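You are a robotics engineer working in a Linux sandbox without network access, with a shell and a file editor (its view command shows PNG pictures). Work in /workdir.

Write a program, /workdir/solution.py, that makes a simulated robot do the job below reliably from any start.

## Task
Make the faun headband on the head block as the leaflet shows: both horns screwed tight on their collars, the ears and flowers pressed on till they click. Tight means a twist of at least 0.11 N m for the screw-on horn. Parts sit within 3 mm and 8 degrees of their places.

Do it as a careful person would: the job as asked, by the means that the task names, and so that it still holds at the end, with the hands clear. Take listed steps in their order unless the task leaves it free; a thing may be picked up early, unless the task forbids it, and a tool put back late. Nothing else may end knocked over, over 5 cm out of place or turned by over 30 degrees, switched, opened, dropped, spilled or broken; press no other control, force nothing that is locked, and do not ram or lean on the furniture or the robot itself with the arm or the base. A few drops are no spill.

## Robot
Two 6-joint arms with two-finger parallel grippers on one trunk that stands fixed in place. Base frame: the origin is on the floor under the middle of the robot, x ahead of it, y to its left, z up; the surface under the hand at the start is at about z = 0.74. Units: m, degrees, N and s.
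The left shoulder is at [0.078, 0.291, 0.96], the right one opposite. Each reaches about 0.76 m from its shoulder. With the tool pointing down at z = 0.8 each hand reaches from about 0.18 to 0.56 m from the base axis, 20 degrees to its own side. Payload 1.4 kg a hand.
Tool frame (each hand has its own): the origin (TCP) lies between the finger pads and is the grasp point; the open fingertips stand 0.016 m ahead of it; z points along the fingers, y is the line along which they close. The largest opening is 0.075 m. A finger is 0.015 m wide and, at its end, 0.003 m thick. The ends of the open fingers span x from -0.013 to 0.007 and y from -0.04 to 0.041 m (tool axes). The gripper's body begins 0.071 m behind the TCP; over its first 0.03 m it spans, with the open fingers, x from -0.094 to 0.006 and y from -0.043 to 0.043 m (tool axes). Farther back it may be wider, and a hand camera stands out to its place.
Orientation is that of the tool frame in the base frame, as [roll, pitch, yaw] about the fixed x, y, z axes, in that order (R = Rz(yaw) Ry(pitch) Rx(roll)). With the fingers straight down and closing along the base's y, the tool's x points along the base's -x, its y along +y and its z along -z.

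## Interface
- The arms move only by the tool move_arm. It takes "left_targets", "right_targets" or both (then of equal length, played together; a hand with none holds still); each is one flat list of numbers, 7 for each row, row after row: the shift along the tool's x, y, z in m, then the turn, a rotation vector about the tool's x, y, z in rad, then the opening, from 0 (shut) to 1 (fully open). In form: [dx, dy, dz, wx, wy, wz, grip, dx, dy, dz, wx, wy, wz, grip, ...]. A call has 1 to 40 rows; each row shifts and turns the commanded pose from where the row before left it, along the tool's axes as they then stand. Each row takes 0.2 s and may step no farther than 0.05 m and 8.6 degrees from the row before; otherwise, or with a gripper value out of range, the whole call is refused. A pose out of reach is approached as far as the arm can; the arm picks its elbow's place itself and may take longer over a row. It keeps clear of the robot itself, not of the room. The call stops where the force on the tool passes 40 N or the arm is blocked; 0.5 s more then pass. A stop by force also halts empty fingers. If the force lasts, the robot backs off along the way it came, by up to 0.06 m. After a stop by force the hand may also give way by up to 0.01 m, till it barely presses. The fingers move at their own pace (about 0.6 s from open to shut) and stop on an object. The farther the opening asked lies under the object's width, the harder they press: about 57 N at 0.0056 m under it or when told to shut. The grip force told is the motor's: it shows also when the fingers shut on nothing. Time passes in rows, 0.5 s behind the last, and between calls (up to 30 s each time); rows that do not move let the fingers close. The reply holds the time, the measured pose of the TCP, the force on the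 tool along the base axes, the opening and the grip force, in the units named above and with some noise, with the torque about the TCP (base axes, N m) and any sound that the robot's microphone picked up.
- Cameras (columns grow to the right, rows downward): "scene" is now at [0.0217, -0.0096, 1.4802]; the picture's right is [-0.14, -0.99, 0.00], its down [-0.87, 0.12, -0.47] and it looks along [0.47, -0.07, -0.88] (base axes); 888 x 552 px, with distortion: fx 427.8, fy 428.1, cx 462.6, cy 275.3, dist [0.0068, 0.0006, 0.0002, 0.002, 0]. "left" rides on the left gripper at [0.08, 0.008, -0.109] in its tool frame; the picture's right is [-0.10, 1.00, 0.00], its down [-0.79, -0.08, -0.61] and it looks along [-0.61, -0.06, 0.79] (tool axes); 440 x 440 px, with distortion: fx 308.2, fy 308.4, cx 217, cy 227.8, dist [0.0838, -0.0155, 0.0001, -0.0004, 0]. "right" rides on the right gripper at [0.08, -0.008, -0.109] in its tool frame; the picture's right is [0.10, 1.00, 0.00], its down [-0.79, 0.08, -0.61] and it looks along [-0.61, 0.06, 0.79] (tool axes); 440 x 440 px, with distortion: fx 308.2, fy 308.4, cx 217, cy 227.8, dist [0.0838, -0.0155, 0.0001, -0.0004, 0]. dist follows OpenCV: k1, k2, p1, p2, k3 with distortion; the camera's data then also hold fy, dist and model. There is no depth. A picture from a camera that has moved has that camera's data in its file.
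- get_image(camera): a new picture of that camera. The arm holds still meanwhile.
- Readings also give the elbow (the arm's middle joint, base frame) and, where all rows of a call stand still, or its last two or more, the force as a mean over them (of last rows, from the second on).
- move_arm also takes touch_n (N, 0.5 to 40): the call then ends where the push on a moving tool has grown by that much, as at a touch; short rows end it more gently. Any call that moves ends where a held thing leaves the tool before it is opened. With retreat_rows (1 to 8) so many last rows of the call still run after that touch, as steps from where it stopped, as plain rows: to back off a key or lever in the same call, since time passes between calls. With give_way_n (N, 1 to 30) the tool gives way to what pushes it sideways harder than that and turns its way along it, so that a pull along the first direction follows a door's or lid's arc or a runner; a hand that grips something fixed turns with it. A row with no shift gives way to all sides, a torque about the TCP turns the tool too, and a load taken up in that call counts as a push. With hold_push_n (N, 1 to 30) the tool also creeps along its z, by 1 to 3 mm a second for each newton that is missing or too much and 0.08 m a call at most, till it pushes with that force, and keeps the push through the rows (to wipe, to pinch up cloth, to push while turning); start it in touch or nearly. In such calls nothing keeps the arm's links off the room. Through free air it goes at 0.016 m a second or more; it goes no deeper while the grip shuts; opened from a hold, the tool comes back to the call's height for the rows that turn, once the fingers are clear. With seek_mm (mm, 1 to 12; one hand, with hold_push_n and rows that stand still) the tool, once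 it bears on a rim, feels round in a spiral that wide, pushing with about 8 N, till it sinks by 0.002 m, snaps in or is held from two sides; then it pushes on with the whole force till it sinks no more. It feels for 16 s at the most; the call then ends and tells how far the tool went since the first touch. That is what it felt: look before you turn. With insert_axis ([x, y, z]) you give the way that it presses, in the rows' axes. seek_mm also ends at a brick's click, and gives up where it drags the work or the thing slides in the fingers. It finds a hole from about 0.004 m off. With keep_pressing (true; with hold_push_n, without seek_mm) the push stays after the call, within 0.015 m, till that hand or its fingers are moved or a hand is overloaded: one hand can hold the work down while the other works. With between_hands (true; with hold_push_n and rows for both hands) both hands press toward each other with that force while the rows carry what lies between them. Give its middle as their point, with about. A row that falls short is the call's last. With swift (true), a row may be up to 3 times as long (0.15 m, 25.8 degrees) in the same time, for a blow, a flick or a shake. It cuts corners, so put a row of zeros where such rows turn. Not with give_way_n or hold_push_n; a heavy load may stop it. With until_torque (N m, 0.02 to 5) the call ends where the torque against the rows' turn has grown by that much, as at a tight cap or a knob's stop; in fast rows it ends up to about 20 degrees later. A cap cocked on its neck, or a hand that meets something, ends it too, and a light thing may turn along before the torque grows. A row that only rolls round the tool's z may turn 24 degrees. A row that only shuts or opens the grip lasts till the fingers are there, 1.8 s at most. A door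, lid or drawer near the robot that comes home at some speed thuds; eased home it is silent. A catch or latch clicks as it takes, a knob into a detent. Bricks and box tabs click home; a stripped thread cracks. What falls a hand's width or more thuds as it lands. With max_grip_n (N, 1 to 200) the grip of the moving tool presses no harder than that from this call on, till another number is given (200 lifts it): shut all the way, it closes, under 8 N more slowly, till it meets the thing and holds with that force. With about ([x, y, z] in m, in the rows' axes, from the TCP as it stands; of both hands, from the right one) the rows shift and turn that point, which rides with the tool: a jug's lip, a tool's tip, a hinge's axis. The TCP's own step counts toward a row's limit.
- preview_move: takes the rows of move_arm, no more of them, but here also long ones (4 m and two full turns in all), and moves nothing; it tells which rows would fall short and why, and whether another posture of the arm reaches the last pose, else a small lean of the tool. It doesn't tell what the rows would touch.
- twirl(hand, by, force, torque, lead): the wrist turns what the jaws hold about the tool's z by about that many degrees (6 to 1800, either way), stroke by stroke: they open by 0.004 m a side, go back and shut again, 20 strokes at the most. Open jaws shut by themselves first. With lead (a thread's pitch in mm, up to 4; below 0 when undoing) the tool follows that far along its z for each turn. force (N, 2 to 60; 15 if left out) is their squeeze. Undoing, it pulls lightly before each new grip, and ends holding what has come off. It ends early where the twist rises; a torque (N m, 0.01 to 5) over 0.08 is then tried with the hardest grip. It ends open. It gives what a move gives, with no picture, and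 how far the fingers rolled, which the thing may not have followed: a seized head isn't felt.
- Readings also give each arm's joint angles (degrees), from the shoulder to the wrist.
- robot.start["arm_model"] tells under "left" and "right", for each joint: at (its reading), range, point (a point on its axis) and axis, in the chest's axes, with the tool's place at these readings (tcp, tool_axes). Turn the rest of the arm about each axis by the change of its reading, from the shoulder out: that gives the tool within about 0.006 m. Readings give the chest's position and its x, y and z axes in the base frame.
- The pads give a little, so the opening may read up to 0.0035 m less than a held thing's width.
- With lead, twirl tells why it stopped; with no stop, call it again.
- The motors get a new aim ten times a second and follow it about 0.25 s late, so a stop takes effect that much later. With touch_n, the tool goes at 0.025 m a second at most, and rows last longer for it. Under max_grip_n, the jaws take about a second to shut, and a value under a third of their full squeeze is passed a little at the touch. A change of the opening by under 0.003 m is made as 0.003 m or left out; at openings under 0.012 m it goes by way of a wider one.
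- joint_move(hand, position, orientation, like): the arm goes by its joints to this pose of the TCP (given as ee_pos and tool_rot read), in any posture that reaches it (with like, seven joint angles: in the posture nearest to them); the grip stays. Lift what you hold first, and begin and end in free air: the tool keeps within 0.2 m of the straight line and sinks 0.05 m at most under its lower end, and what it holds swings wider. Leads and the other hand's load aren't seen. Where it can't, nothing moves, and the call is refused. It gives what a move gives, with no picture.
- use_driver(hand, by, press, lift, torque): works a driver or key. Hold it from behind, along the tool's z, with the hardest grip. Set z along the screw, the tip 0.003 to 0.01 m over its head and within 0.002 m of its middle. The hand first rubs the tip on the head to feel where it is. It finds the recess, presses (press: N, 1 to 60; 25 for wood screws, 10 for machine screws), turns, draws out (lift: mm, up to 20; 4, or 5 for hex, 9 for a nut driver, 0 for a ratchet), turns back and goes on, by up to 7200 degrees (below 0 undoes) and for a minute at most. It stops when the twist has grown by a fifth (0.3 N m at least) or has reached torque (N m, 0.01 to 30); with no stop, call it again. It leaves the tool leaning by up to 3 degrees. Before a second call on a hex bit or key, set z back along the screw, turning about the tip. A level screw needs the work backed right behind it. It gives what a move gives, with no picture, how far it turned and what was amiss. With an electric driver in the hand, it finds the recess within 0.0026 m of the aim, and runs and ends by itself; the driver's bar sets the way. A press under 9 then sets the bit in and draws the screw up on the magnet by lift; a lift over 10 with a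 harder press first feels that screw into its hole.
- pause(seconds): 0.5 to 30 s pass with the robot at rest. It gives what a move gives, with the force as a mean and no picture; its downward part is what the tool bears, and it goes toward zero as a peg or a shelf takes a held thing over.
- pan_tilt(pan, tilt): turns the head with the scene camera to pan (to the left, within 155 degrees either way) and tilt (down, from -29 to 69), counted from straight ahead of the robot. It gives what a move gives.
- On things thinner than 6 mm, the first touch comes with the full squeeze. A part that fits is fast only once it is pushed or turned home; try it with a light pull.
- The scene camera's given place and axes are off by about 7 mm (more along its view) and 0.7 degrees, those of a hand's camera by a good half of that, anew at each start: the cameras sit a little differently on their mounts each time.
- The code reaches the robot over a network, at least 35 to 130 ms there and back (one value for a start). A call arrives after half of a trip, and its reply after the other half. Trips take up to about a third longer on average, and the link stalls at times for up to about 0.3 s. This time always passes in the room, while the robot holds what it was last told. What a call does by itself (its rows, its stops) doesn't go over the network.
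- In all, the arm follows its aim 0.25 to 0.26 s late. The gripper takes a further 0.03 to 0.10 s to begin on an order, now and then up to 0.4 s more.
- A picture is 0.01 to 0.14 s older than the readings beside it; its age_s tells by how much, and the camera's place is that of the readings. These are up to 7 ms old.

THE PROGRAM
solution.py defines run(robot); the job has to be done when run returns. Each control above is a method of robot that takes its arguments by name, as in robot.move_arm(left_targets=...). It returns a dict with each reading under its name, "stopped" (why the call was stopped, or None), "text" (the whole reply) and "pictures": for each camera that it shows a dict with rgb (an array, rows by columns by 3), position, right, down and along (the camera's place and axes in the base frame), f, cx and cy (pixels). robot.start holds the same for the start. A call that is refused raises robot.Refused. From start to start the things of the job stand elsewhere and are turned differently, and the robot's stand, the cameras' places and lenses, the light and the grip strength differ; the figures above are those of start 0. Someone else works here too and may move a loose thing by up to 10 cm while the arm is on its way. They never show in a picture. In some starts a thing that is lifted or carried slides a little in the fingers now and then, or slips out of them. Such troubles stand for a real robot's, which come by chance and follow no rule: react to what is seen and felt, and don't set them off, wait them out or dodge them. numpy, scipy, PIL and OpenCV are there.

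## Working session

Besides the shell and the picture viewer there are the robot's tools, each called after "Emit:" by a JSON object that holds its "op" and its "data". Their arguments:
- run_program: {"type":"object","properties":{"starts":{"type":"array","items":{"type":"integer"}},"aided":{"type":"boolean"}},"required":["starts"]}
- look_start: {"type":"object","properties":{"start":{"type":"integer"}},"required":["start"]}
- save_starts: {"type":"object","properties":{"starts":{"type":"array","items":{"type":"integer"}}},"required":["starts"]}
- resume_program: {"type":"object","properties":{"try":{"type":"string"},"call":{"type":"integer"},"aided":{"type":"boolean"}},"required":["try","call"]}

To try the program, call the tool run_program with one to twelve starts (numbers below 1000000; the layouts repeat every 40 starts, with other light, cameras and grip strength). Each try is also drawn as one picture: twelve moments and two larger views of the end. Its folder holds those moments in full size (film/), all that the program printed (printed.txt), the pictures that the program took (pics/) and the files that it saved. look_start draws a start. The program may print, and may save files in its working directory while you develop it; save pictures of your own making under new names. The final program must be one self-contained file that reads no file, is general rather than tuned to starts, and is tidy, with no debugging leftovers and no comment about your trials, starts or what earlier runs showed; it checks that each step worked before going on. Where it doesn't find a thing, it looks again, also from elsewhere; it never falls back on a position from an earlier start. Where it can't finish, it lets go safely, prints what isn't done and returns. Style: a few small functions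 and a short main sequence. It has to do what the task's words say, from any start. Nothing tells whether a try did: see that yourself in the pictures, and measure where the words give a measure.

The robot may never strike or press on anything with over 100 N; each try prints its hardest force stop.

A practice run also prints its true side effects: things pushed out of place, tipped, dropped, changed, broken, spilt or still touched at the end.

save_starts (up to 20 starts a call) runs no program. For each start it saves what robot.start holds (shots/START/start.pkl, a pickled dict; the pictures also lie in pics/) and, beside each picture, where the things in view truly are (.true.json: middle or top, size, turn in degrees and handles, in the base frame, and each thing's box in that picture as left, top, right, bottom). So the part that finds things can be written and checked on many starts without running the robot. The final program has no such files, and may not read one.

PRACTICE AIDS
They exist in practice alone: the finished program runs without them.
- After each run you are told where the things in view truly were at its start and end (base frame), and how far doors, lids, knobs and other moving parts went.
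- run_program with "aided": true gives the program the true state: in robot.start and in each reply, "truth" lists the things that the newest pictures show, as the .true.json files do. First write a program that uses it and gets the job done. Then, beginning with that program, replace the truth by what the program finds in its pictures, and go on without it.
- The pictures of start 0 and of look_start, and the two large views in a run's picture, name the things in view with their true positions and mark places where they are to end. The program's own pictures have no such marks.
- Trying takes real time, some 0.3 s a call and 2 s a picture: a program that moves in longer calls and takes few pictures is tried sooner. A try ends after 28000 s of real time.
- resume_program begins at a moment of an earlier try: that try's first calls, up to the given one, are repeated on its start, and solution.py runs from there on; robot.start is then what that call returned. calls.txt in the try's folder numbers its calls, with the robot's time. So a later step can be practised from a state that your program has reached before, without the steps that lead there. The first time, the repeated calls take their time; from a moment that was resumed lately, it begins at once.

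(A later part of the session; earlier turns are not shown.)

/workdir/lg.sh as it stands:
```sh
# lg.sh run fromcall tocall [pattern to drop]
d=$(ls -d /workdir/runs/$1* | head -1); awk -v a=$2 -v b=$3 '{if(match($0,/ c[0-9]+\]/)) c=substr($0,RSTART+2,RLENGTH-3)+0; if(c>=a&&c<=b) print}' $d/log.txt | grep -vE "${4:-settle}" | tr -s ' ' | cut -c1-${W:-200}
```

```bash
cd /workdir && cat devtail.py && ls -la --time-style=full-iso runs/023_start2 | head -20 && tail -n 3 runs/023_start2/printed.txt
```

```text
# ================================================================ development only
import pickle as _pk, time as _time, os as _os, traceback as _tb, zlib as _zl
np.set_printoptions(precision=2, suppress=True, linewidth=200)
class DEV: t=0; calls=0; pics=0; log=None; rec=None; bench=None; t0=_time.time(); truth=None; out='.'
def say(*a):
    if DEV.log is None: DEV.log=open(DEV.out+'/log.txt','w')
    print(f'[{DEV.t:6.1f} c{DEV.calls}]',*[round(float(x),2) if isinstance(x,(float,np.floating)) else x for x in a],file=DEV.log,flush=True)
def nm(x): return getattr(x,'name','board' if x.shape is BOARD else 'head')
class Spy:
    def __init__(s,robot): s.r=robot; s.start=robot.start; s.Refused=robot.Refused; DEV.rec=open('rec.pkl','wb'); _pk.dump(robot.start,DEV.rec)
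    def __getattr__(s,name):
        def f(**kw):
            DEV.calls+=1
            try: r=getattr(s.r,name)(**kw)
            except s.Refused as e: say('REFUSED',name,e); _pk.dump((name,kw,str(e)),DEV.rec); raise
            DEV.t=r.get('t',DEV.t); DEV.last=r if name!='get_image' else getattr(DEV,'last',None); _pk.dump((name,kw,{k:v for k,v in r.items() if k not in('pictures','truth')}),DEV.rec); DEV.rec.flush()
            if name=='get_image': DEV.pics+=1; DEV.truth=r.get('truth')
            else:
                odd=[l for l in r['text'].splitlines() if not l.startswith(('t:','left_','right_','chest','head pan','right joints allow','left joints allow'))]
                if odd or r['stopped']: say('  TEXT',name,r['stopped'],odd)
            return r
        return f
def overlay(b,v,sc=2):
    im=cv2.resize((255*(v.rgb[:,:,::-1]/255)**0.75).astype(np.uint8),None,fx=sc,fy=sc,interpolation=cv2.INTER_CUBIC)
    for t in [b.board,b.head,b.leaflet,*b.arms,*[p for p in b.parts if p.found]]:
        _,uv,n,ln,*_=v.outline(t.shape,t.pose,b.solids(t)); sh=getattr(v,'shares',{}).get(t,1)
        for p,nn,l in zip(uv,n,ln):
            d=nn[::-1]*[1,-1]*min(l,4)/4
            cv2.line(im,tuple(((p-d+.5)*sc*16-8).astype(int)),tuple(((p+d+.5)*sc*16-8).astype(int)),(255,255,0) if sh is None or sh>=.4 else (0,0,255),1,cv2.LINE_AA,4)
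    return np.ascontiguousarray(im if v.camera is b.scene else im[::-1,::-1])
def snap(b,v,tag=''):
    cv2.imwrite(f'{DEV.out}/o{DEV.pics:03d}{tag}.jpg',overlay(b,v),[1,85])
def wrap(cls,name,after=None,before=None):
    old=getattr(cls,name)
    def new(s,*a,**k):
        m=before(s,*a,**k) if before else None
        r=old(s,*a,**k)
        try: after and after(s,r,m,*a,**k)
        except Exception as e: say('DEVERROR',name,repr(e))
        return r
    setattr(cls,name,new)
def tw(T): t=to_twist(T); return np.r_[np.degrees(t[:3]),t[3:]].round(1)
def _look(s,v,m,*a,**k):
    cam=v.camera
    say(f' pic{DEV.pics}',cam.name,'fix',tw(inverse(m)@inverse(s.board.pose)@(cam.parent or cam).pose),' '.join(f'{nm(t).replace("left ","L").replace("right ","R")}:{x:.2f}' for t,x in v.shares.items() if x is not None)); snap(s,v)
    whole=v.paint(s.solids()); got={}
    for t,x in v.shares.items():
        if (x or 0)>0.65:
            own=v.paint([(t.shape,t.pose)])
            for c in set(t.shape.colours)-{'none'}:
                px=(v.tones-cam.tint)[(cv2.erode(np.uint8((own==NUMBER[c])&(whole==own)),np.ones((3,3)))>0)&(v.valid>0)]
                if len(px)>8: got[str(c)]=px[np.random.default_rng(0).integers(len(px),size=40)]
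    _pk.dump((cam.name,got),open(DEV.out+'/tones.pkl','ab'))
wrap(Bench,'study',_look,lambda s,v:inverse(s.board.pose)@(v.camera.parent or v.camera).pose)
wrap(Bench,'adopt',lambda s,r,m,fs:say(' adopt',[(p.name,*p.centre.round().tolist(),round(angle(p.pose[:3,2],Z))) for p in m if p.found],'missing',[p.name for p in m if not p.found],'top',max([f.score for f in fs],default=0)),lambda s,fs:[p for p in s.parts if not p.found])
wrap(Bench,'find_parts',lambda s,r,m,v:snap(s,v,'f'))
def _settle(s,r,m,T,point=(0,0,0),*a,**k): say('  settle',s.name,r,DEV.calls-m,apply(T,point)-apply(s.pose,point),tw(T@inverse(s.pose))[:3])
wrap(Arm,'settle',_settle,lambda *a,**k:DEV.calls)
def dump(b):
    fr=b.belief.frames; skip=('belief','robot','shape','kind','other','camera','span','host')
    return b.belief.cov,[{'spin':f.shape is SPINNING_HORN,**{k:(fr.index(v) if k=='parent' and v else v) for k,v in f.__dict__.items() if k not in skip}} for f in fr]
def save(b,tag):
    _pk.dump(dump(b),open(f'{DEV.out}/ck{DEV.calls}.pkl','wb')); say('CHECKPOINT',tag)
def _picture(s,pic,m,cam):
    _pk.dump((*dump(s),cam.name,{**pic,'rgb':cv2.imencode('.jpg',pic['rgb'],[1,97,7,0x111111])[1]},DEV.truth),open(f'{DEV.out}/lk{DEV.pics}.pkl','wb'))
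wrap(Bench,'picture',_picture)
def restore(b,path):
    b.belief.cov,ds,*more=_pk.load(open(path,'rb')); fr=b.belief.frames
    for f,d in zip(fr,ds):
        f.__dict__.update({k:v for k,v in d.items() if k not in('stem',)}); f.parent=None if d['parent'] is None else fr[d['parent']]
    for a in b.arms: a.shape=hand_shape(round(a.opening*4)/4)
    for p in b.parts: p.tried=p.__dict__.pop('mishaps',p.tried)
    for p in b.parts: p.shape=SPINNING_HORN if p.__dict__.pop('spin',0) else p.kind.shape
    nouns=[p.noun for p in b.parts]; b.parts.sort(key=lambda p:(nouns.index(p.noun),-p.seat[1,3]))
    if more:
        DEV.truth=more[2]; cam=[c for c in (b.scene,*[a.camera for a in b.arms]) if c.name==more[0]][0]
        return View({**more[1],'rgb':cv2.imdecode(more[1]['rgb'],1)},cam)
NAMES={'headband':'vine headband','collar':'moss collar','horn':'screw-on horn','left ear':'left faun ear','right ear':'right faun ear','pink rose':'pink rose','daisy':'white daisy','sunflower':'yellow sunflower','red rose':'red rose'}
def tname(p): return [v for k,v in NAMES.items() if p.name.endswith(k)][0]
def resumed(robot,run,call):
    import glob
    d=sorted(glob.glob('/workdir/runs/%s*'%run),key=len)[0]
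    class R: pass
    r=R(); r.start=_pk.load(open(d+'/rec.pkl','rb')); r.Refused=robot.Refused
    s=Spy(r); s.r=robot; b=Maker(s); restore(b,f'{d}/ck{call}.pkl'); DEV.calls=call; return b
def yaw_of(T): return np.degrees(np.arctan2(T[1, 0], T[0, 0]))
def off(p): T=p.offset; return np.r_[np.degrees(T[:2,2]),yaw_of(T),T[:3,3]].round(1)
wrap(Arm,'fingers',lambda s,r,m,*a,**k:a[0]==0 and say('  fingers',s.name,a,'->',s.opening,DEV.last[s.name+'_finger_force']))
wrap(Planner,'plan',lambda s,r,m,*a,**k:say('PLAN',s.part.name,' | '.join(f'{l.arm.name} w{s.grasps.widths[l.grasp]} {s.grasps.tools[l.grasp][:3,2]} {l.where}' for l in r),round(yaw_of(r[-1].end))))
def _state(tag): return lambda s,r,m,*a,**k:say(tag,[p for p in a if isinstance(p,Part)][0].name,r,off([p for p in a if isinstance(p,Part)][0]),'band',off(s.band),'head',tw(s.head.state)[2:5])
for _n in('lower','is_home','stroke','press'): wrap(Maker,_n,_state(_n.upper()))
wrap(Maker,'pinch',None,lambda s,a,p,tool,*x:setattr(DEV,'tool',tool))
wrap(Maker,'grab',lambda s,r,m,p:say('GRABBED',p.name,p.parent.name,tw(DEV.tool@p.state)))
wrap(Planner,'touch',lambda s,r,m:say('TOUCH',s.part.name,r[0].name,r[2],r[1][:3,1:3].T.ravel()))
wrap(Maker,'survey',lambda s,r,m:save(s,'survey')); wrap(Maker,'fit_on',lambda s,r,m,p:save(s,p.name+' cpu %d'%_time.process_time()))
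wrap(Maker,'straighten',lambda s,r,m:say('STRAIGHT',off(s.band),[off(p)[5] for p in s.parts]))
wrap(Maker,'look_with_both',lambda s,r,m:[say('   off',off(p)) for p in s.parts if p.parent in s.arms])

def _push(s,*a,**k): DEV.pushing=True; return s.pose
def _pushed(s,r,m,pt,f,*a,**k): DEV.pushing=False; say('  pushed',f,apply(s.pose,pt)-apply(m,pt),tw(s.pose@inverse(m))[:3],s.heard)
wrap(Arm,'push',_pushed,_push); DEV.pushing=False
wrap(Arm,'send',lambda s,r,m,*a,**k:DEV.pushing and say('   force',DEV.last[s.name+'_ft_force']))
_print=print
def print(*a,**k):
    if 'file' in k: return _print(*a,**k)
    say('PRINT',*a,[f.name for f in _tb.extract_tb(__import__('sys').exc_info()[2]) if f.name!='new'][2:]); _print(*a)
total 122648
drwxr-xr-x  4 agent agent   20480 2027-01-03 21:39:20.100338402 +0000 .
drwxr-xr-x 67 agent agent    4096 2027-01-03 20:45:11.052201363 +0000 ..
-rw-r--r--  1 agent agent   16178 1970-01-01 00:00:00.000000000 +0000 calls.txt
-rw-r--r--  1 agent agent  326368 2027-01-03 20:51:30.474759373 +0000 ck121.pkl
-rw-r--r--  1 agent agent  326690 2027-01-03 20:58:16.855667789 +0000 ck239.pkl
-rw-r--r--  1 agent agent  326368 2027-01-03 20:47:45.483725387 +0000 ck45.pkl
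-rw-r--r--  1 agent agent  326368 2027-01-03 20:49:56.550039413 +0000 ck81.pkl
drwxr-xr-x  2 agent agent    4096 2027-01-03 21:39:20.004338398 +0000 film
-rw-r--r--  1 agent agent 1519857 1970-01-01 00:00:00.000000000 +0000 film.png
-rw-r--r--  1 agent agent  592638 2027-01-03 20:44:40.412200071 +0000 lk1.pkl
-rw-r--r--  1 agent agent  413872 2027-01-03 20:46:57.101081781 +0000 lk10.pkl
-rw-r--r--  1 agent agent  407700 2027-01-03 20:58:30.108105178 +0000 lk100.pkl
-rw-r--r--  1 agent agent  408333 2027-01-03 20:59:41.224238065 +0000 lk101.pkl
-rw-r--r--  1 agent agent  409420 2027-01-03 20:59:45.637851831 +0000 lk102.pkl
-rw-r--r--  1 agent agent  409254 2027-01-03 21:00:00.706691299 +0000 lk103.pkl
-rw-r--r--  1 agent agent  420202 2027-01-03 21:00:57.084670553 +0000 lk104.pkl
-rw-r--r--  1 agent agent  414371 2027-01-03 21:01:05.339999898 +0000 lk105.pkl
-rw-r--r--  1 agent agent  408449 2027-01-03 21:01:48.105875797 +0000 lk106.pkl
-rw-r--r--  1 agent agent  407564 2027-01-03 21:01:52.342153357 +0000 lk107.pkl
                                                    ~~~~~~^^^
KeyError: np.str_('none')
```

```bash
cd /workdir && W=190 sh lg.sh 023_start2 140 215 "xxxx" | head -90
```

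```text
[ 292.6 c140] pic58 right fix [ 0.1 0. 0. -0.3 -0.5 0.4] board:0.90 Rcollar:1.00
[ 292.6 c140] GRABBED right collar right [-0.4 -0.2 0. 0.3 -1. -1.3]
[ 292.6 c140] PLAN right collar right w40 [ 0.13 -0.48 -0.87] seat 120
[ 302.9 c142] pic59 right fix [-0.1 0.4 0.1 2.7 -0.2 2.2] head:0.93 board:0.96 headband:0.90 Lcollar:1.00 Rcollar:0.96 red rose:0.64
[ 308.2 c144] pic60 left fix [ 0.1 0. 0.1 -0.2 -0.6 0.3] head:0.97 board:0.84 headband:0.83 Lcollar:0.96 Rcollar:0.81
[ 310.5 c146] pic61 left fix [-0. 0. 0. -0. 0. 0.1] head:0.99 board:0.84 headband:0.84 Lcollar:0.99 Rcollar:0.92
[ 310.5 c147] pic62 right fix [ 0. -0. -0.1 -0. 0. 0.1] head:0.94 board:0.96 headband:0.90 Lcollar:0.91 Rcollar:0.93 red rose:0.64
[ 310.5 c147] off [ 0.3 0.4 120.1 1. -0.6 20.1]
[ 312.9 c148] settle right True 1 [-0.49 -0.47 0.66] [ 0. -0.6 0.1]
[ 312.9 c149] pic63 left fix [-0. 0. 0. -0. 0. 0.1] head:0.99 board:0.84 headband:0.83 Lcollar:0.99 Rcollar:0.86
[ 312.9 c150] pic64 right fix [-0. 0. -0.1 0. 0.5 -0. ] head:0.95 board:1.00 headband:0.88 Lcollar:0.93 Rcollar:0.97 red rose:0.60
[ 312.9 c150] off [ 0.6 -0. 120.2 0.1 0.7 20.1]
[ 315.2 c151] settle right True 1 [-0.19 -0.58 0.67] [-0. -0.6 0.2]
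[ 315.2 c152] pic65 left fix [-0. 0. 0. -0. 0. 0.] head:0.99 board:0.84 headband:0.84 Lcollar:0.95 Rcollar:0.87
[ 315.2 c153] pic66 right fix [-0. 0. -0. 0. 0.1 0. ] head:0.95 board:1.00 headband:0.91 Lcollar:0.94 Rcollar:0.97 red rose:0.62
[ 315.2 c153] off [ 0.6 -0. 120.1 0.1 0.6 20.1]
[ 317.6 c154] settle right True 1 [-0.54 -0.46 0.44] [ 0.1 -0.4 -0.5]
[ 320.8 c156] pic67 left fix [-0. 0. -0. -0. 0. 0.] head:0.89 board:0.84 headband:0.83 Lcollar:0.99 Rcollar:0.86
[ 320.8 c157] pic68 right fix [ 0. -0.1 -0. -0.4 -0.3 -0. ] head:0.94 board:0.98 headband:0.91 Lcollar:0.91 Rcollar:0.91 red rose:0.57
[ 320.8 c157] off [ -5.3 -1.9 119.2 3.1 3.1 20.6]
[ 324.6 c159] pic69 left fix [-0. 0. -0. -0. -0. 0.] head:0.80 board:0.57 headband:0.39 Lcollar:0.20 Rcollar:0.78
[ 324.6 c160] pic70 right fix [ 0.1 0. 0.1 0.3 -1.5 0.1] head:0.92 board:0.91 headband:0.21 Lcollar:0.19 Rcollar:0.97 red rose:0.67
[ 324.6 c160] off [ 0.1 0.4 119.9 2.3 -1.8 20.7]
[ 341.0 c170] settle right False 10 [0.11 1.06 0.46] [ 0.1 -0.6 -0.2]
[ 341.0 c171] pic71 left fix [-0. 0. -0. -0. 0. 0.] head:0.95 board:0.75 headband:0.36 Lcollar:0.33 Rcollar:0.83
[ 341.0 c172] pic72 right fix [-0. -0. 0. 0.1 -0.4 0.1] head:0.94 board:0.94 headband:0.27 Lcollar:0.20 Rcollar:0.97 red rose:0.67
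[ 341.0 c172] off [ 0.9 0.3 120.2 -0. -1.4 19.6]
[ 356.7 c182] settle right False 10 [0.23 1.13 0.91] [ 0.1 -1. -0. ]
[ 356.7 c183] pic73 left fix [-0. 0. -0. -0. 0. 0.] head:0.95 board:0.75 headband:0.38 Lcollar:0.22 Rcollar:0.83
[ 356.7 c184] pic74 right fix [-0. 0.1 -0.1 0.2 0.1 0.1] head:0.91 board:0.89 headband:0.26 Lcollar:0.17 Rcollar:0.98 red rose:0.65
[ 356.7 c184] off [ 2.8 1.9 120. -0.6 -1.2 19.5]
[ 372.7 c194] settle right False 10 [-0.09 -0.38 -0.04] [ 0.6 -1.6 -0.3]
[ 375.7 c196] pic75 left fix [ 0. 0. -0. 0. 0. 0.] head:0.88 board:0.59 headband:0.84 Lcollar:0.96 Rcollar:0.85
[ 375.7 c197] pic76 right fix [-0. -0.1 0. -0.3 -0.1 0.1] head:0.94 board:0.96 headband:0.90 Lcollar:0.94 Rcollar:0.92 red rose:0.63
[ 375.7 c197] off [ -2.6 -1.5 119.7 6.5 1.9 20.3]
[ 379.1 c199] pic77 left fix [-0. 0. -0. -0. 0. -0.] head:0.79 board:0.61 headband:0.34 Lcollar:0.24 Rcollar:0.85
[ 379.1 c200] pic78 right fix [-0. 0. -0. 0.1 0.2 -0. ] head:0.92 board:0.88 headband:0.24 Lcollar:0.28 Rcollar:0.96 red rose:0.62
[ 379.1 c200] off [ 0.1 0. 119.8 -0.2 -0.7 21.2]
[ 383.8 c202] settle right True 2 [0.01 0.13 0.61] [-0.1 -0.3 -0.1]
[ 383.8 c203] pic79 left fix [-0. 0. -0. -0. 0. -0.] head:0.95 board:0.74 headband:0.40 Lcollar:0.22 Rcollar:0.81
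[ 383.8 c204] pic80 right fix [-0. -0. -0. -0. 0.4 0. ] head:0.91 board:0.88 headband:0.25 Lcollar:0.29 Rcollar:0.94 red rose:0.59
[ 383.8 c204] off [ 0.3 -0.1 120.3 -0.3 0.2 19.9]
[ 383.8 c204] settle right True 0 [ 0.33 -0.23 0.84] [-0.1 -0.3 -0.3]
[ 388.7 c206] pic81 left fix [ 0. 0. -0. -0. -0. 0.] head:0.95 board:0.67 headband:0.82 Lcollar:0.93 Rcollar:0.87
[ 388.7 c207] pic82 right fix [-0. -0.1 0. -0.6 0.2 -0.1] head:0.92 board:0.99 headband:0.92 Lcollar:0.94 Rcollar:0.95 red rose:0.62
[ 388.7 c207] off [ -1.1 -1.7 120.4 8.7 3.4 20. ]
[ 391.9 c209] pic83 left fix [ 0. 0. -0. -0. 0. 0.] head:0.94 board:0.76 headband:0.36 Lcollar:0.45 Rcollar:0.80
[ 391.9 c210] pic84 right fix [ 0. 0.1 -0. 0.3 -0.2 0.1] head:0.92 board:0.92 headband:0.38 Lcollar:0.48 Rcollar:0.94 red rose:0.60
[ 391.9 c210] off [ 0.3 0. 119.7 0.6 -0.2 21. ]
[ 391.9 c210] settle right True 0 [-0.6 0.23 -0.14] [ 0. -0.3 0.3]
[ 396.7 c212] pic85 left fix [ 0. -0. 0. -0. 0. 0.] head:0.86 board:0.46 headband:0.81 Lcollar:0.99 Rcollar:0.89
[ 396.7 c213] pic86 right fix [-0. -0.1 -0. -0.5 0.4 -0.1] head:0.90 board:0.96 headband:0.93 Lcollar:0.96 Rcollar:0.96 red rose:0.60
[ 396.7 c213] off [ -1.7 -1.7 120.5 6.9 3.6 20.1]
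[ 396.7 c213] PRINT right collar: it does not go onto its pin ['carry', 'set_on', 'lower']
[ 400.1 c214] PLAN right collar right w40 [ 0.13 -0.55 -0.83] seat 135
```

```bash
cd /workdir && cat om.py; python om.py 023_start2 3 620 65-70
```

```text
import sys,cv2,glob,os
from mont import mont
d=sorted(glob.glob('/workdir/runs/%s*'%sys.argv[1]),key=len)[0]; cols=int(sys.argv[2]); n=int(sys.argv[3]); ims=[]
for a in sys.argv[4:]:
    lo,hi=a.split('-') if '-' in a else (a,a)
    for k in range(int(lo),int(hi)+1):
        for f in glob.glob(f'{d}/o{k:03d}*.jpg')[:1]:
            i=cv2.imread(f)
            if os.environ.get('CROP') and i.shape[0]==880: x0,y0,x1,y1=map(int,os.environ['CROP'].split(',')); i=i[y0:y1,x0:x1]
            i=cv2.resize(i,(n,n*i.shape[0]//i.shape[1]),interpolation=cv2.INTER_AREA); cv2.putText(i,str(k),(4,14),0,0.5,(0,255,255),1); ims.append(i)
mont(ims,cols)
```

View /workdir/v/m.png

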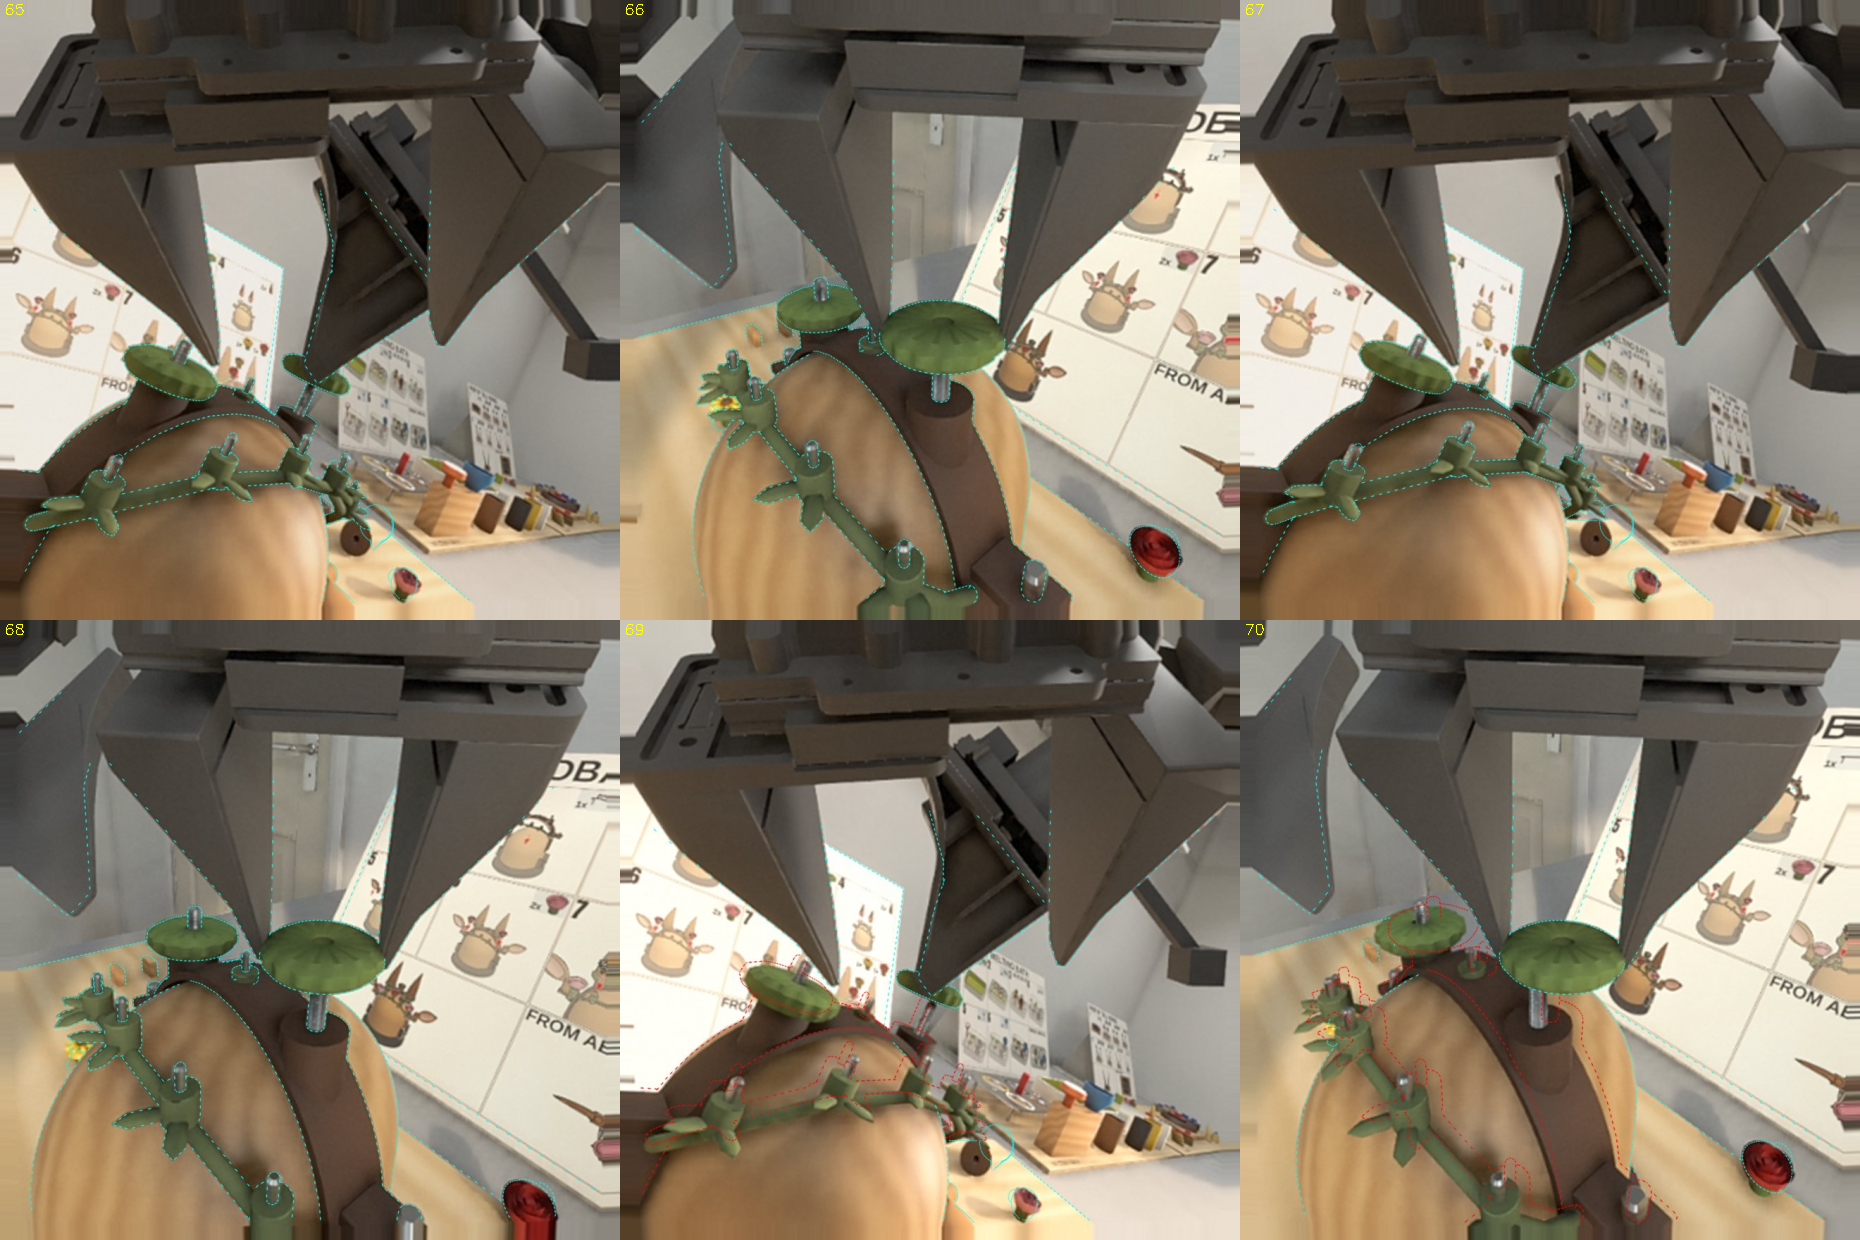

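```bash
cd /workdir && W=170 sh lg.sh 023_start3 285 375 "xxxx" | sed 's/fix \[[^]]*\]//; s/head:[0-9.]* board:[0-9.]* //' | head -90
```

```text
[ 637.6 c285] pic103 right  head:1.00 headband:0.23 Lcollar:0.08 Rcollar:0.30 Lhorn:0.84
[ 637.6 c285] off [-0.4 -0.1 -0.6 -0. 0.4 11.8]
[ 637.6 c285] settle right True 0 [ 0.03 -0.43 -0.43] [-0.2 0.4 0.6]
[ 641.5 c287] pic104 left  headband:0.57 Lcollar:0.58 Rcollar:0.61 Lhorn:0.78
[ 641.5 c288] pic105 right  head:0.81 headband:0.30 Lcollar:0.37 Rcollar:0.30 Lhorn:0.82
[ 641.5 c288] off [-1.5 0.6 -1. -1.9 3.2 9.4]
[ 645.7 c290] pic106 left  headband:0.42 Lcollar:0.24 Rcollar:0.39 Lhorn:0.76
[ 645.7 c291] pic107 right  head:0.86 headband:0.37 Lcollar:0.33 Rcollar:0.47 Lhorn:0.77
[ 645.7 c291] off [-0.6 0.5 -0.7 0.1 0.1 10. ]
[ 659.1 c299] settle right True 8 [-0.14 0.02 -0.33] [0.4 0.4 0.8]
[ 659.1 c300] pic108 left  headband:0.38 Lcollar:0.23 Rcollar:0.07 Lhorn:0.75
[ 659.1 c301] pic109 right  head:0.96 headband:0.31 Lcollar:0.07 Rcollar:0.06 Lhorn:0.79
[ 659.1 c301] off [-0.8 1.5 -0.3 0.5 1.3 11.8]
[ 675.1 c311] settle right False 10 [ 0.17 -1.46 0.59] [1.1 1.2 0.3]
[ 675.1 c312] pic110 left  headband:0.40 Lcollar:0.23 Rcollar:0.38 Lhorn:0.78
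[ 675.1 c313] pic111 right  head:0.89 headband:0.39 Lcollar:0.10 Rcollar:0.47 Lhorn:0.82
[ 675.1 c313] off [-1. 0.8 0.4 -0.3 1.6 10.3]
[ 691.7 c323] settle right False 10 [ 1.72 -1.7 0.86] [0.7 0.7 0. ]
[ 693.5 c325] pic112 left  headband:0.75 Lcollar:0.93 Rcollar:0.70 Lhorn:0.76
[ 693.5 c326] pic113 right  head:0.77 headband:0.44 Rcollar:0.71 Lhorn:0.89
[ 693.5 c326] off [ 1.3 -4.6 1. -0.4 3.6 8.9]
[ 698.2 c328] pic114 left  headband:0.35 Lcollar:0.24 Rcollar:0.29 Lhorn:0.77
[ 698.2 c329] pic115 right  head:0.73 headband:0.49 Lcollar:0.10 Rcollar:0.19 Lhorn:0.83
[ 698.2 c329] off [ 0.4 1.1 0.7 -1.8 -4.5 10.9]
[ 714.6 c339] settle right False 10 [2.34 0.35 2.55] [-0.7 -0.6 -0.7]
[ 714.6 c340] pic116 left  headband:0.33 Lcollar:0.35 Rcollar:0.32 Lhorn:0.79
[ 714.6 c341] pic117 right  head:0.64 headband:0.44 Lcollar:0.13 Rcollar:0.35 Lhorn:0.79
[ 714.6 c341] off [ 0.6 -0.8 1. -1.3 -1.1 8.5]
[ 719.6 c343] settle right True 2 [-0.28 0.44 0.87] [-1. -0.7 -0.4]
[ 719.6 c344] pic118 left  headband:0.39 Lcollar:0.33 Rcollar:0.36 Lhorn:0.75
[ 719.6 c345] pic119 right  head:0.72 headband:0.41 Lcollar:0.13 Rcollar:0.20 Lhorn:0.84
[ 719.6 c345] off [ 0.7 -1. 0.5 0.2 -0.6 10.3]
[ 719.6 c345] settle right True 0 [-0.24 0.55 1.13] [-0.9 -0.7 -0.5]
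[ 723.5 c347] pic120 left  headband:0.68 Lcollar:0.46 Rcollar:0.79 Lhorn:0.73
[ 723.5 c348] pic121 right  head:0.74 headband:0.66 Lcollar:0.08 Rcollar:0.34 Lhorn:0.85
[ 723.5 c348] off [-0.6 -1. -1.5 1.8 -1.8 9.5]
[ 723.5 c348] PRINT left horn: it does not go onto its pin ['carry', 'set_on', 'lower']
[ 728.3 c349] PLAN left horn right w32 [ 0.03 0.86 -0.51] seat 0
[ 734.5 c352] pic122 right  head:0.70 headband:0.70 Lcollar:0.47 Rcollar:0.70 Lhorn:0.89
[ 739.7 c354] pic123 left  headband:0.79 Lcollar:0.42 Rcollar:0.76 Lhorn:0.76 Rdaisy:0.92
[ 743.2 c356] pic124 left  headband:0.81 Lcollar:0.30 Rcollar:0.65 Lhorn:0.79 Rdaisy:0.94
[ 743.2 c357] pic125 right  head:0.87 headband:0.64 Lcollar:0.13 Rcollar:0.31 Lhorn:0.77
[ 743.2 c357] off [ 0.6 -0.1 0.4 -2.8 -0.3 12.1]
[ 749.3 c360] settle right True 3 [ 0.27 -0.27 -0.91] [0.1 0.1 0.3]
[ 749.3 c361] pic126 left  headband:0.83 Lcollar:0.45 Rcollar:0.20 Lhorn:0.71 Rdaisy:0.94
[ 749.3 c362] pic127 right  head:0.59 headband:0.45 Lcollar:0.50 Rcollar:0.21 Lhorn:0.78
[ 749.3 c362] off [-0.5 0.9 -0.7 0.3 -0.4 12.3]
[ 749.3 c362] settle right True 0 [-0.34 0.35 -0.93] [0.9 0.5 0.7]
[ 753.7 c364] pic128 left  headband:0.85 Lcollar:0.45 Rcollar:0.78 Lhorn:0.71 Rdaisy:0.93
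[ 753.7 c365] pic129 right  head:0.83 headband:0.67 Rcollar:0.30 Lhorn:0.89
[ 753.7 c365] off [ 0.3 0. 3.7 1. -0.8 8.6]
[ 758.6 c367] pic130 left  headband:0.66 Lcollar:0.41 Rcollar:0.59 Lhorn:0.76 Rdaisy:0.90
[ 758.6 c368] pic131 right  head:0.78 headband:0.30 Rcollar:0.55 Lhorn:0.77
[ 758.6 c368] off [-0.5 1.3 0.2 0.1 -0.2 8.8]
```

```bash
cd /workdir && cat src/04_models.py src/05_belief.py
```

```text
# ---------------------------------------------------------------- what the things look like

# Mean and scatter of brightness, redness and yellowness, in logarithms. 'none' only hides what lies behind it.
COLOURS = {
    'board': ((5.00, 0.04, 0.33), (0.35, 0.030, 0.08)),
    'peg': ((4.47, 0.12, 0.47), (0.39, 0.029, 0.08)),
    'head': ((4.66, 0.11, 0.46), (0.37, 0.025, 0.08)),
    'dark': ((3.90, 0.01, 0.04), (0.45, 0.040, 0.10)),
    'hand': ((3.70, 0.02, 0.03), (0.50, 0.090, 0.14)),
    'steel': ((4.60, 0.00, 0.12), (0.50, 0.050, 0.10)),
    'brown': ((3.90, 0.18, 0.23), (0.44, 0.043, 0.08)),
    'green': ((3.90, -0.27, 0.50), (0.55, 0.120, 0.13)),
    'moss': ((4.30, -0.44, 0.67), (0.45, 0.080, 0.10)),
    'root': ((3.98, 0.14, 0.26), (0.42, 0.049, 0.12)),
    'horn': ((4.28, 0.06, 0.51), (0.44, 0.030, 0.13)),
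    'tip': ((4.52, 0.02, 0.62), (0.45, 0.033, 0.13)),
    'ear': ((4.57, 0.18, 0.48), (0.31, 0.020, 0.05)),
    'lining': ((4.65, 0.26, 0.12), (0.35, 0.040, 0.06)),
    'gold': ((4.75, -0.07, 0.88), (0.38, 0.075, 0.27)),
    'yellow': ((4.50, -0.20, 1.17), (0.38, 0.090, 0.23)),
    'white': ((5.25, 0.01, 0.12), (0.32, 0.025, 0.07)),
    'red': ((3.50, 1.00, 0.10), (0.45, 0.260, 0.10)),
    'pink': ((4.14, 0.59, -0.08), (0.45, 0.120, 0.09)),
}
NUMBER = {colour: k + 1 for k, colour in enumerate(COLOURS)}
TABLE, BOARD_HALF, BOARD_THICK = 740.0, np.array([135.0, 420.0]), 9.0
REST, COLLAR_THICK, THREAD = 39.4, 9.7, 7.0
STUD, EAR_PEG, CROWN = np.array([0, 41.1, 113.4]), np.array([0, 86.0, 65.3]), np.array([0, 0, 117.7])
VINE = np.array([(-47.1, 0, 111.6), (-44.1, 34.1, 105.6), (-35.1, 66.1, 88.6)])
MIRROR = np.array([1, -1, 1])


def both_sides(pieces):
    return pieces + [(colour, points * MIRROR) for colour, points in pieces]


def post(at, radius, height):
    return lathe([(radius, 0), (radius, height - 1), (radius - 0.8, height)], at, sides=10)


def head_shape():
    dome = [(np.cos(a), 85.3 + 65.2 * np.sin(a) ** 1.04) for a in np.radians(np.linspace(0, 87, 12))]
    cheek = np.array([(x, y, z) for x, z in ((12, 38.4), (21.5, 38.4), (17.7, 65), (22, 65)) for y in (60, 78)])
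    rest = [('dark', cheek), ('dark', cheek * (-1, 1, 1)), ('dark', box((-21.5, 62, 32), (21.5, 78.7, 38.4)))]
    return Shape([('head', lathe([(1, 30.5), *dome], sides=40) * (76, 66, 1)), ('dark', lathe([(40, 12), (40, 31)])),
                  ('dark', lathe([(81.7, 0), (81.7, 11), (78.5, 12.7)], sides=48)), *both_sides(rest)], 4)


def pegs_shape():
    side = [post((-85.4, 335, 0), 4.3, 9), box((-97, 377.5, 0), (-74, 381.7, 17.5)),
            *[post((-90, y, 0), 2, 4) for y in (140, 200, 260)]]
    pegs = [*side, *[points * MIRROR for points in side],
            *[box((x - 4.3, y - 11.5, 0), (x + 4.3, y + 11.5, 18.5)) for x in (57, 93) for y in (187.3, 323.3)],
            *[post((75, y, 0), 2.7, 7) for y in (-160, -245)], *[post((-20, y, 0), 3, 5) for y in (-150, -220)]]
    return Shape([('peg', points) for points in pegs], 3)


def band_shape():
    bow = [(70 * np.cos(a), 45.3 + 69.6 * np.sin(a), np.cos(a), np.sin(a)) for a in np.radians(range(0, 91, 10))]
    cuts = [[(x, y - d * ny, z - d * nz) for x in (-13, 13) for d in (0, 3.3)] for y, z, ny, nz in [(70, 0, 1, 0), *bow]]
    boss = lathe([(11.4, 0), (11.4, -14.3)], sides=24)
    boss[24:, 2] -= 0.8 * boss[24:, 1]
    twig = [*(VINE - 9.9 * Z), (-23.9, 72.1, 67.9), (-11.5, 71.2, 58.2)]
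    leaf = np.array([(0, -2.7, 0), (0, 2.7, 0), (13.6, -3, 0), (13.6, 3, 0), (17.6, 0, 0), (13.6, 0, 2), (13.6, 0, -2)])
    side = [('brown', np.vstack(pair)) for pair in zip(cuts, cuts[1:])]
    side += [('brown', boss + STUD), ('steel', post(STUD, 3, 18.8)),
             ('brown', box((-8.8, 66, 60.3), (8.8, 95, 65.3))), ('steel', post(EAR_PEG, 3.3, 11))]
    side += [('green', rod(a, b, 2.5)) for a, b in zip(twig, twig[1:])]
    side += [('green', apply(turn(Z, 180 - yaw), leaf) + VINE[k] - 7 * Z)
             for k, yaw in ((0, 38), (1, -18), (1, 58), (2, 2), (2, 78))]
    knots = [*VINE, *(VINE[1:] * MIRROR)]
    return Shape([*both_sides(side), ('green', lathe([(5.1, -4), (5.1, 0)], CROWN)),
                  *[('green', lathe([(5.5, -10), (5.5, 0)], at)) for at in knots],
                  *[('steel', post(at, 1.5, 8.2)) for at in [*knots, CROWN]]])


def horn_shape():
    middle = np.c_[(0, 0, 1, 3.5, 7.3, 12.7, 19.6, 26.8), np.zeros(8), np.linspace(0, 74, 8)]
    along = [Z, *unit(np.gradient(middle, axis=0))[1:]]
    rings = [apply(pose(np.c_[np.cross(Y, z), Y, z], at), lathe([(r, 0)]))
             for at, z, r in zip(middle, along, (17.1, 16.3, 14.9, 13, 10.6, 7.6, 4.5, 1.1))]
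    colours = ['root'] * 2 + ['horn'] * 2 + ['tip'] * 3
    return Shape([(colour, np.vstack(rings[k:k + 2])) for k, colour in enumerate(colours)], blends=True)


def ear_shape(side):
    widths = (3.4, 8.2, 13.2, 16.8, 18.5, 17.6, 14.6, 10.2, 5.8, 1)
    leaf = lathe(zip(widths, (0, 4, 10, 18, 27, 36, 45, 54, 61, 67.1)), sides=16) * (0.3, 1, 1)
    lining = (leaf - 32 * Z) * (0.6, 0.72, 0.75) + (-2.7, 0, 32)
    return Shape([('ear', lathe([(8.5, 0), (8.5, 18), (5, 22.1)])), ('ear', apply(LEAF, leaf) * (1, side, 1)),
                  ('lining', apply(LEAF, lining) * (1, side, 1))], blends=True)


def flower_shape(bloom, colour, heart=None):
    pieces = [('green', lathe([(6.2, 0), (6.8, 9.5)])), ('green', lathe([(6.8, 9.5), bloom[0]])), (colour, lathe(bloom))]
    return Shape(pieces + [(heart, lathe([(3.8, -1), (3.8, 0.1)], bloom[-1][1] * Z))] * bool(heart))


# Along a finger: tool z, its far edge in tool x, and its inner and outer face.
FINGER = np.array([(-74, -92, 1.2, 26), (-58, -92, 1.2, 25), (-44, -57.4, 0.9, 19.5), (-29, -37.8, 0.6, 13.3),
                   (-14, -27.5, 0.3, 7.1), (12.6, -4.9, -0.3, 2.45)])


@lru_cache(maxsize=40)
def hand_shape(opening):
    cuts = [[(x, y + opening / 2, z) for x in (far, 7.1) for y in faces] for z, far, *faces in FINGER]
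    finger = [('hand' if k else 'none', np.vstack(cuts[k:k + 2])) for k in range(5)]
    return Shape([*both_sides(finger), ('none', box((-94, -45, -92), (9, 45, -58))),
                  ('none', lathe([(32, -200), (32, -92)], (-44, 0, 0))), ('none', box((64, -24, -136), (104, 24, -112)))], 4)


LEAF = shift((1.1, 6.6, 16.2)) @ turn(X, -62.3)
ROSE, DAISY = [(8.6, 11.3), (12.2, 14.6), (13.5, 21), (8.2, 23.9)], [(8.3, 12), (11.8, 14), (12.4, 20.8), (5.9, 22.8)]
HEAD, PEGS, BAND, HORN = head_shape(), pegs_shape(), band_shape(), horn_shape()
BOARD = Shape([*PEGS.pieces, *[('board', box((x, y, -BOARD_THICK), (x + 134.5, y + 140, 0)))
                               for x in (-134.5, 0) for y in range(-420, 420, 140)]], 5)
SPINNING_HORN = Shape([('root', lathe([(17.1, 0), (16.3, 10.6), (15, 21)])), ('none', lathe([(16, 21), (21, 53), (27, 74)]))])
COLLAR = Shape([('moss', lathe([(18.1, 0), (20.1, 2.8), (19.6, 6.5), (14, COLLAR_THICK)], sides=32))])
STAND = Shape([('none', box((-100, -440, 795), (161, 440, 865)))], 200)
NEIGHBOURS = Shape([('none', box((40, -900, 0), (400, -495, 125)))], 200)
LEAFLET = Shape([('white', box((0, -210, 0), (3, 210, 299)))], 8)
LINKS = [Shape([('none', lathe([(45, -35), (45, length + 35)], sides=10))], 15) for length in (UPPER_ARM, FOREARM, 85, 60)]


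# ---------------------------------------------------------------- what is known, and how well

class Belief:
    """One covariance over the errors of all frames."""

    def __init__(self):
        self.cov, self.frames = np.zeros((0, 0)), []

    def add(self, frame, doubt):
        self.frames.append(frame)
        self.cov = block_diag(self.cov, doubt)
        return slice(len(self.cov) - len(doubt), len(self.cov))

    def states(self):
        return [frame.state for frame in self.frames]

    def correct(self, states, step):
        for frame, state in zip(self.frames, states):
            frame.correct(state, step[frame.span])

    def gain(self, slope, weight):
        shared = self.cov @ slope.T
        return shared @ np.linalg.inv(np.eye(len(slope)) + weight @ slope @ shared)

    def narrow(self, slope, weight):
        self.cov = self.cov - self.gain(slope, weight) @ weight @ (slope @ self.cov)
        self.cov = (self.cov + self.cov.T) / 2

    def measure(self, slope, miss, sigma):
        """Takes in one number that is known by other means than a picture."""
        weight = np.eye(1) / sigma ** 2
        self.correct(self.states(), self.gain(slope[None], weight) @ weight @ [miss])
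        self.narrow(slope[None], weight)

    def restate(self, span, slope, doubt=0):
        """Replaces some errors by a mix of the present ones, plus new doubt."""
        self.cov[span] = slope @ self.cov
        self.cov[:, span] = self.cov @ slope.T
        self.cov[span, span] += doubt


class Frame:
    """An uncertain pose that rides on a parent frame."""

    def __init__(self, belief, parent, state, doubt, shape=None):
        self.belief, self.parent, self.state, self.shape = belief, parent, state, shape
        self.span = belief.add(self, doubt)

    @property
    def pose(self):
        return self.parent.pose @ self.state if self.parent else self.state

    @property
    def centre(self):
        return apply(self.pose, self.shape.centre)

    def correct(self, state, step):
        self.state = state @ from_twist(step)

    def slope(self):
        """The twist of this frame for each error in the belief."""
        own = np.eye(6, len(self.belief.cov), self.span.start)
        return own + adjoint(inverse(self.state)) @ self.parent.slope() if self.parent else own

    def slope_from(self, other):
        return self.slope() - adjoint(inverse(self.pose) @ other.pose) @ other.slope()

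    def ride_on(self, parent):
        self.belief.restate(self.span, self.slope_from(parent))
        self.parent, self.state = parent, inverse(parent.pose) @ self.pose

    def loosen(self, degrees, mm, about=None):
        """Allows for a move along the parent's axes, turning about the middle or a given point of this frame."""
        carry = adjoint(pose(self.state[:3, :3].T, self.shape.centre if about is None else about))
        self.belief.cov[self.span, self.span] += carry @ spread(degrees, mm) @ carry.T

    def put(self, parent, T, degrees, mm):
        """Forgets what was known of this frame and starts anew from a pose in the base frame."""
        self.parent, self.state = parent, inverse(parent.pose) @ T if parent else T
        self.belief.restate(self.span, np.zeros((6, len(self.belief.cov))))
        self.loosen(degrees, mm)


class Camera(Frame):
    def __init__(self, belief, parent, state, doubt, name):
        super().__init__(belief, parent, state, doubt)
        self.name, self.tint = name, np.zeros(3, np.float32)
```

```bash
cd /workdir && W=170 sh lg.sh 023_start3 240 285 "xxxx" | sed 's/fix \[[^]]*\]//' | tail -n 32; python om.py 023_start3 4 480 96-103
```

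```text
[ 580.6 c241] pic90 left  head:0.91 board:0.98 headband:0.75 Lcollar:0.88 Rcollar:0.76 Lhorn:0.80
[ 580.6 c242] pic91 right  head:0.79 board:0.94 headband:0.65 Lcollar:0.62 Rcollar:0.48 Lhorn:0.77
[ 580.6 c242] off [-0.6 3.1 -3.3 0.4 -1.6 9.8]
[ 586.5 c245] settle right True 3 [ 0.45 -0.55 1.06] [0.4 0.3 0.6]
[ 586.5 c246] pic92 left  head:0.91 board:0.98 headband:0.72 Lcollar:0.64 Rcollar:0.81 Lhorn:0.75
[ 586.5 c247] pic93 right  head:0.56 board:0.90 headband:0.54 Lcollar:0.75 Rcollar:0.31 Lhorn:0.80
[ 586.5 c247] off [-0.4 0.9 -2. 0.9 -0.6 10.6]
[ 589.8 c248] settle right True 1 [-0.54 0.14 0.6 ] [0.9 1.1 1.1]
[ 589.8 c249] pic94 left  head:0.90 board:0.98 headband:0.76 Lcollar:0.63 Rcollar:0.82 Lhorn:0.83
[ 589.8 c250] pic95 right  head:0.63 board:0.46 headband:0.54 Lcollar:0.74 Rcollar:0.47 Lhorn:0.87
[ 589.8 c250] off [-1.6 2.8 -6.2 1.3 2.1 11. ]
[ 598.8 c255] settle right True 5 [0.06 0.41 0.88] [-0.1 0.7 0.8]
[ 600.6 c257] pic96 left  head:0.89 board:0.98 headband:0.78 Lcollar:0.54 Rcollar:0.75 Lhorn:0.76
[ 600.6 c258] pic97 right  head:0.81 headband:0.47 Lcollar:0.61 Rcollar:0.65 Lhorn:0.85
[ 600.6 c258] off [-0.8 0.1 -4.4 -0.2 3.9 7.6]
[ 604.9 c260] pic98 left  head:0.89 board:0.97 headband:0.50 Lcollar:0.26 Rcollar:0.29 Lhorn:0.67
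[ 604.9 c261] pic99 right  head:0.86 headband:0.37 Lcollar:0.31 Rcollar:0.33 Lhorn:0.84
[ 604.9 c261] off [-0.2 0.1 -1. 1.1 1.6 9.8]
[ 621.1 c271] settle right False 10 [ 0.62 -1. -0.14] [1. 0.7 0.7]
[ 621.1 c272] pic100 left  head:0.89 board:0.98 headband:0.36 Lcollar:0.13 Rcollar:0.02 Lhorn:0.75
[ 621.1 c273] pic101 right  head:0.88 headband:0.28 Lcollar:0.07 Rcollar:0.08 Lhorn:0.77
[ 621.1 c273] off [-1.2 2.9 -1. -0.2 -0.2 11.4]
[ 637.6 c283] settle right False 10 [ 0.07 0.08 -0.13] [1.5 0.6 0.5]
[ 637.6 c284] pic102 left  head:0.88 board:0.98 headband:0.37 Lcollar:0.10 Rcollar:0.12 Lhorn:0.77
[ 637.6 c285] pic103 right  head:1.00 headband:0.23 Lcollar:0.08 Rcollar:0.30 Lhorn:0.84
[ 637.6 c285] off [-0.4 -0.1 -0.6 -0. 0.4 11.8]
[ 637.6 c285] settle right True 0 [ 0.03 -0.43 -0.43] [-0.2 0.4 0.6]
```

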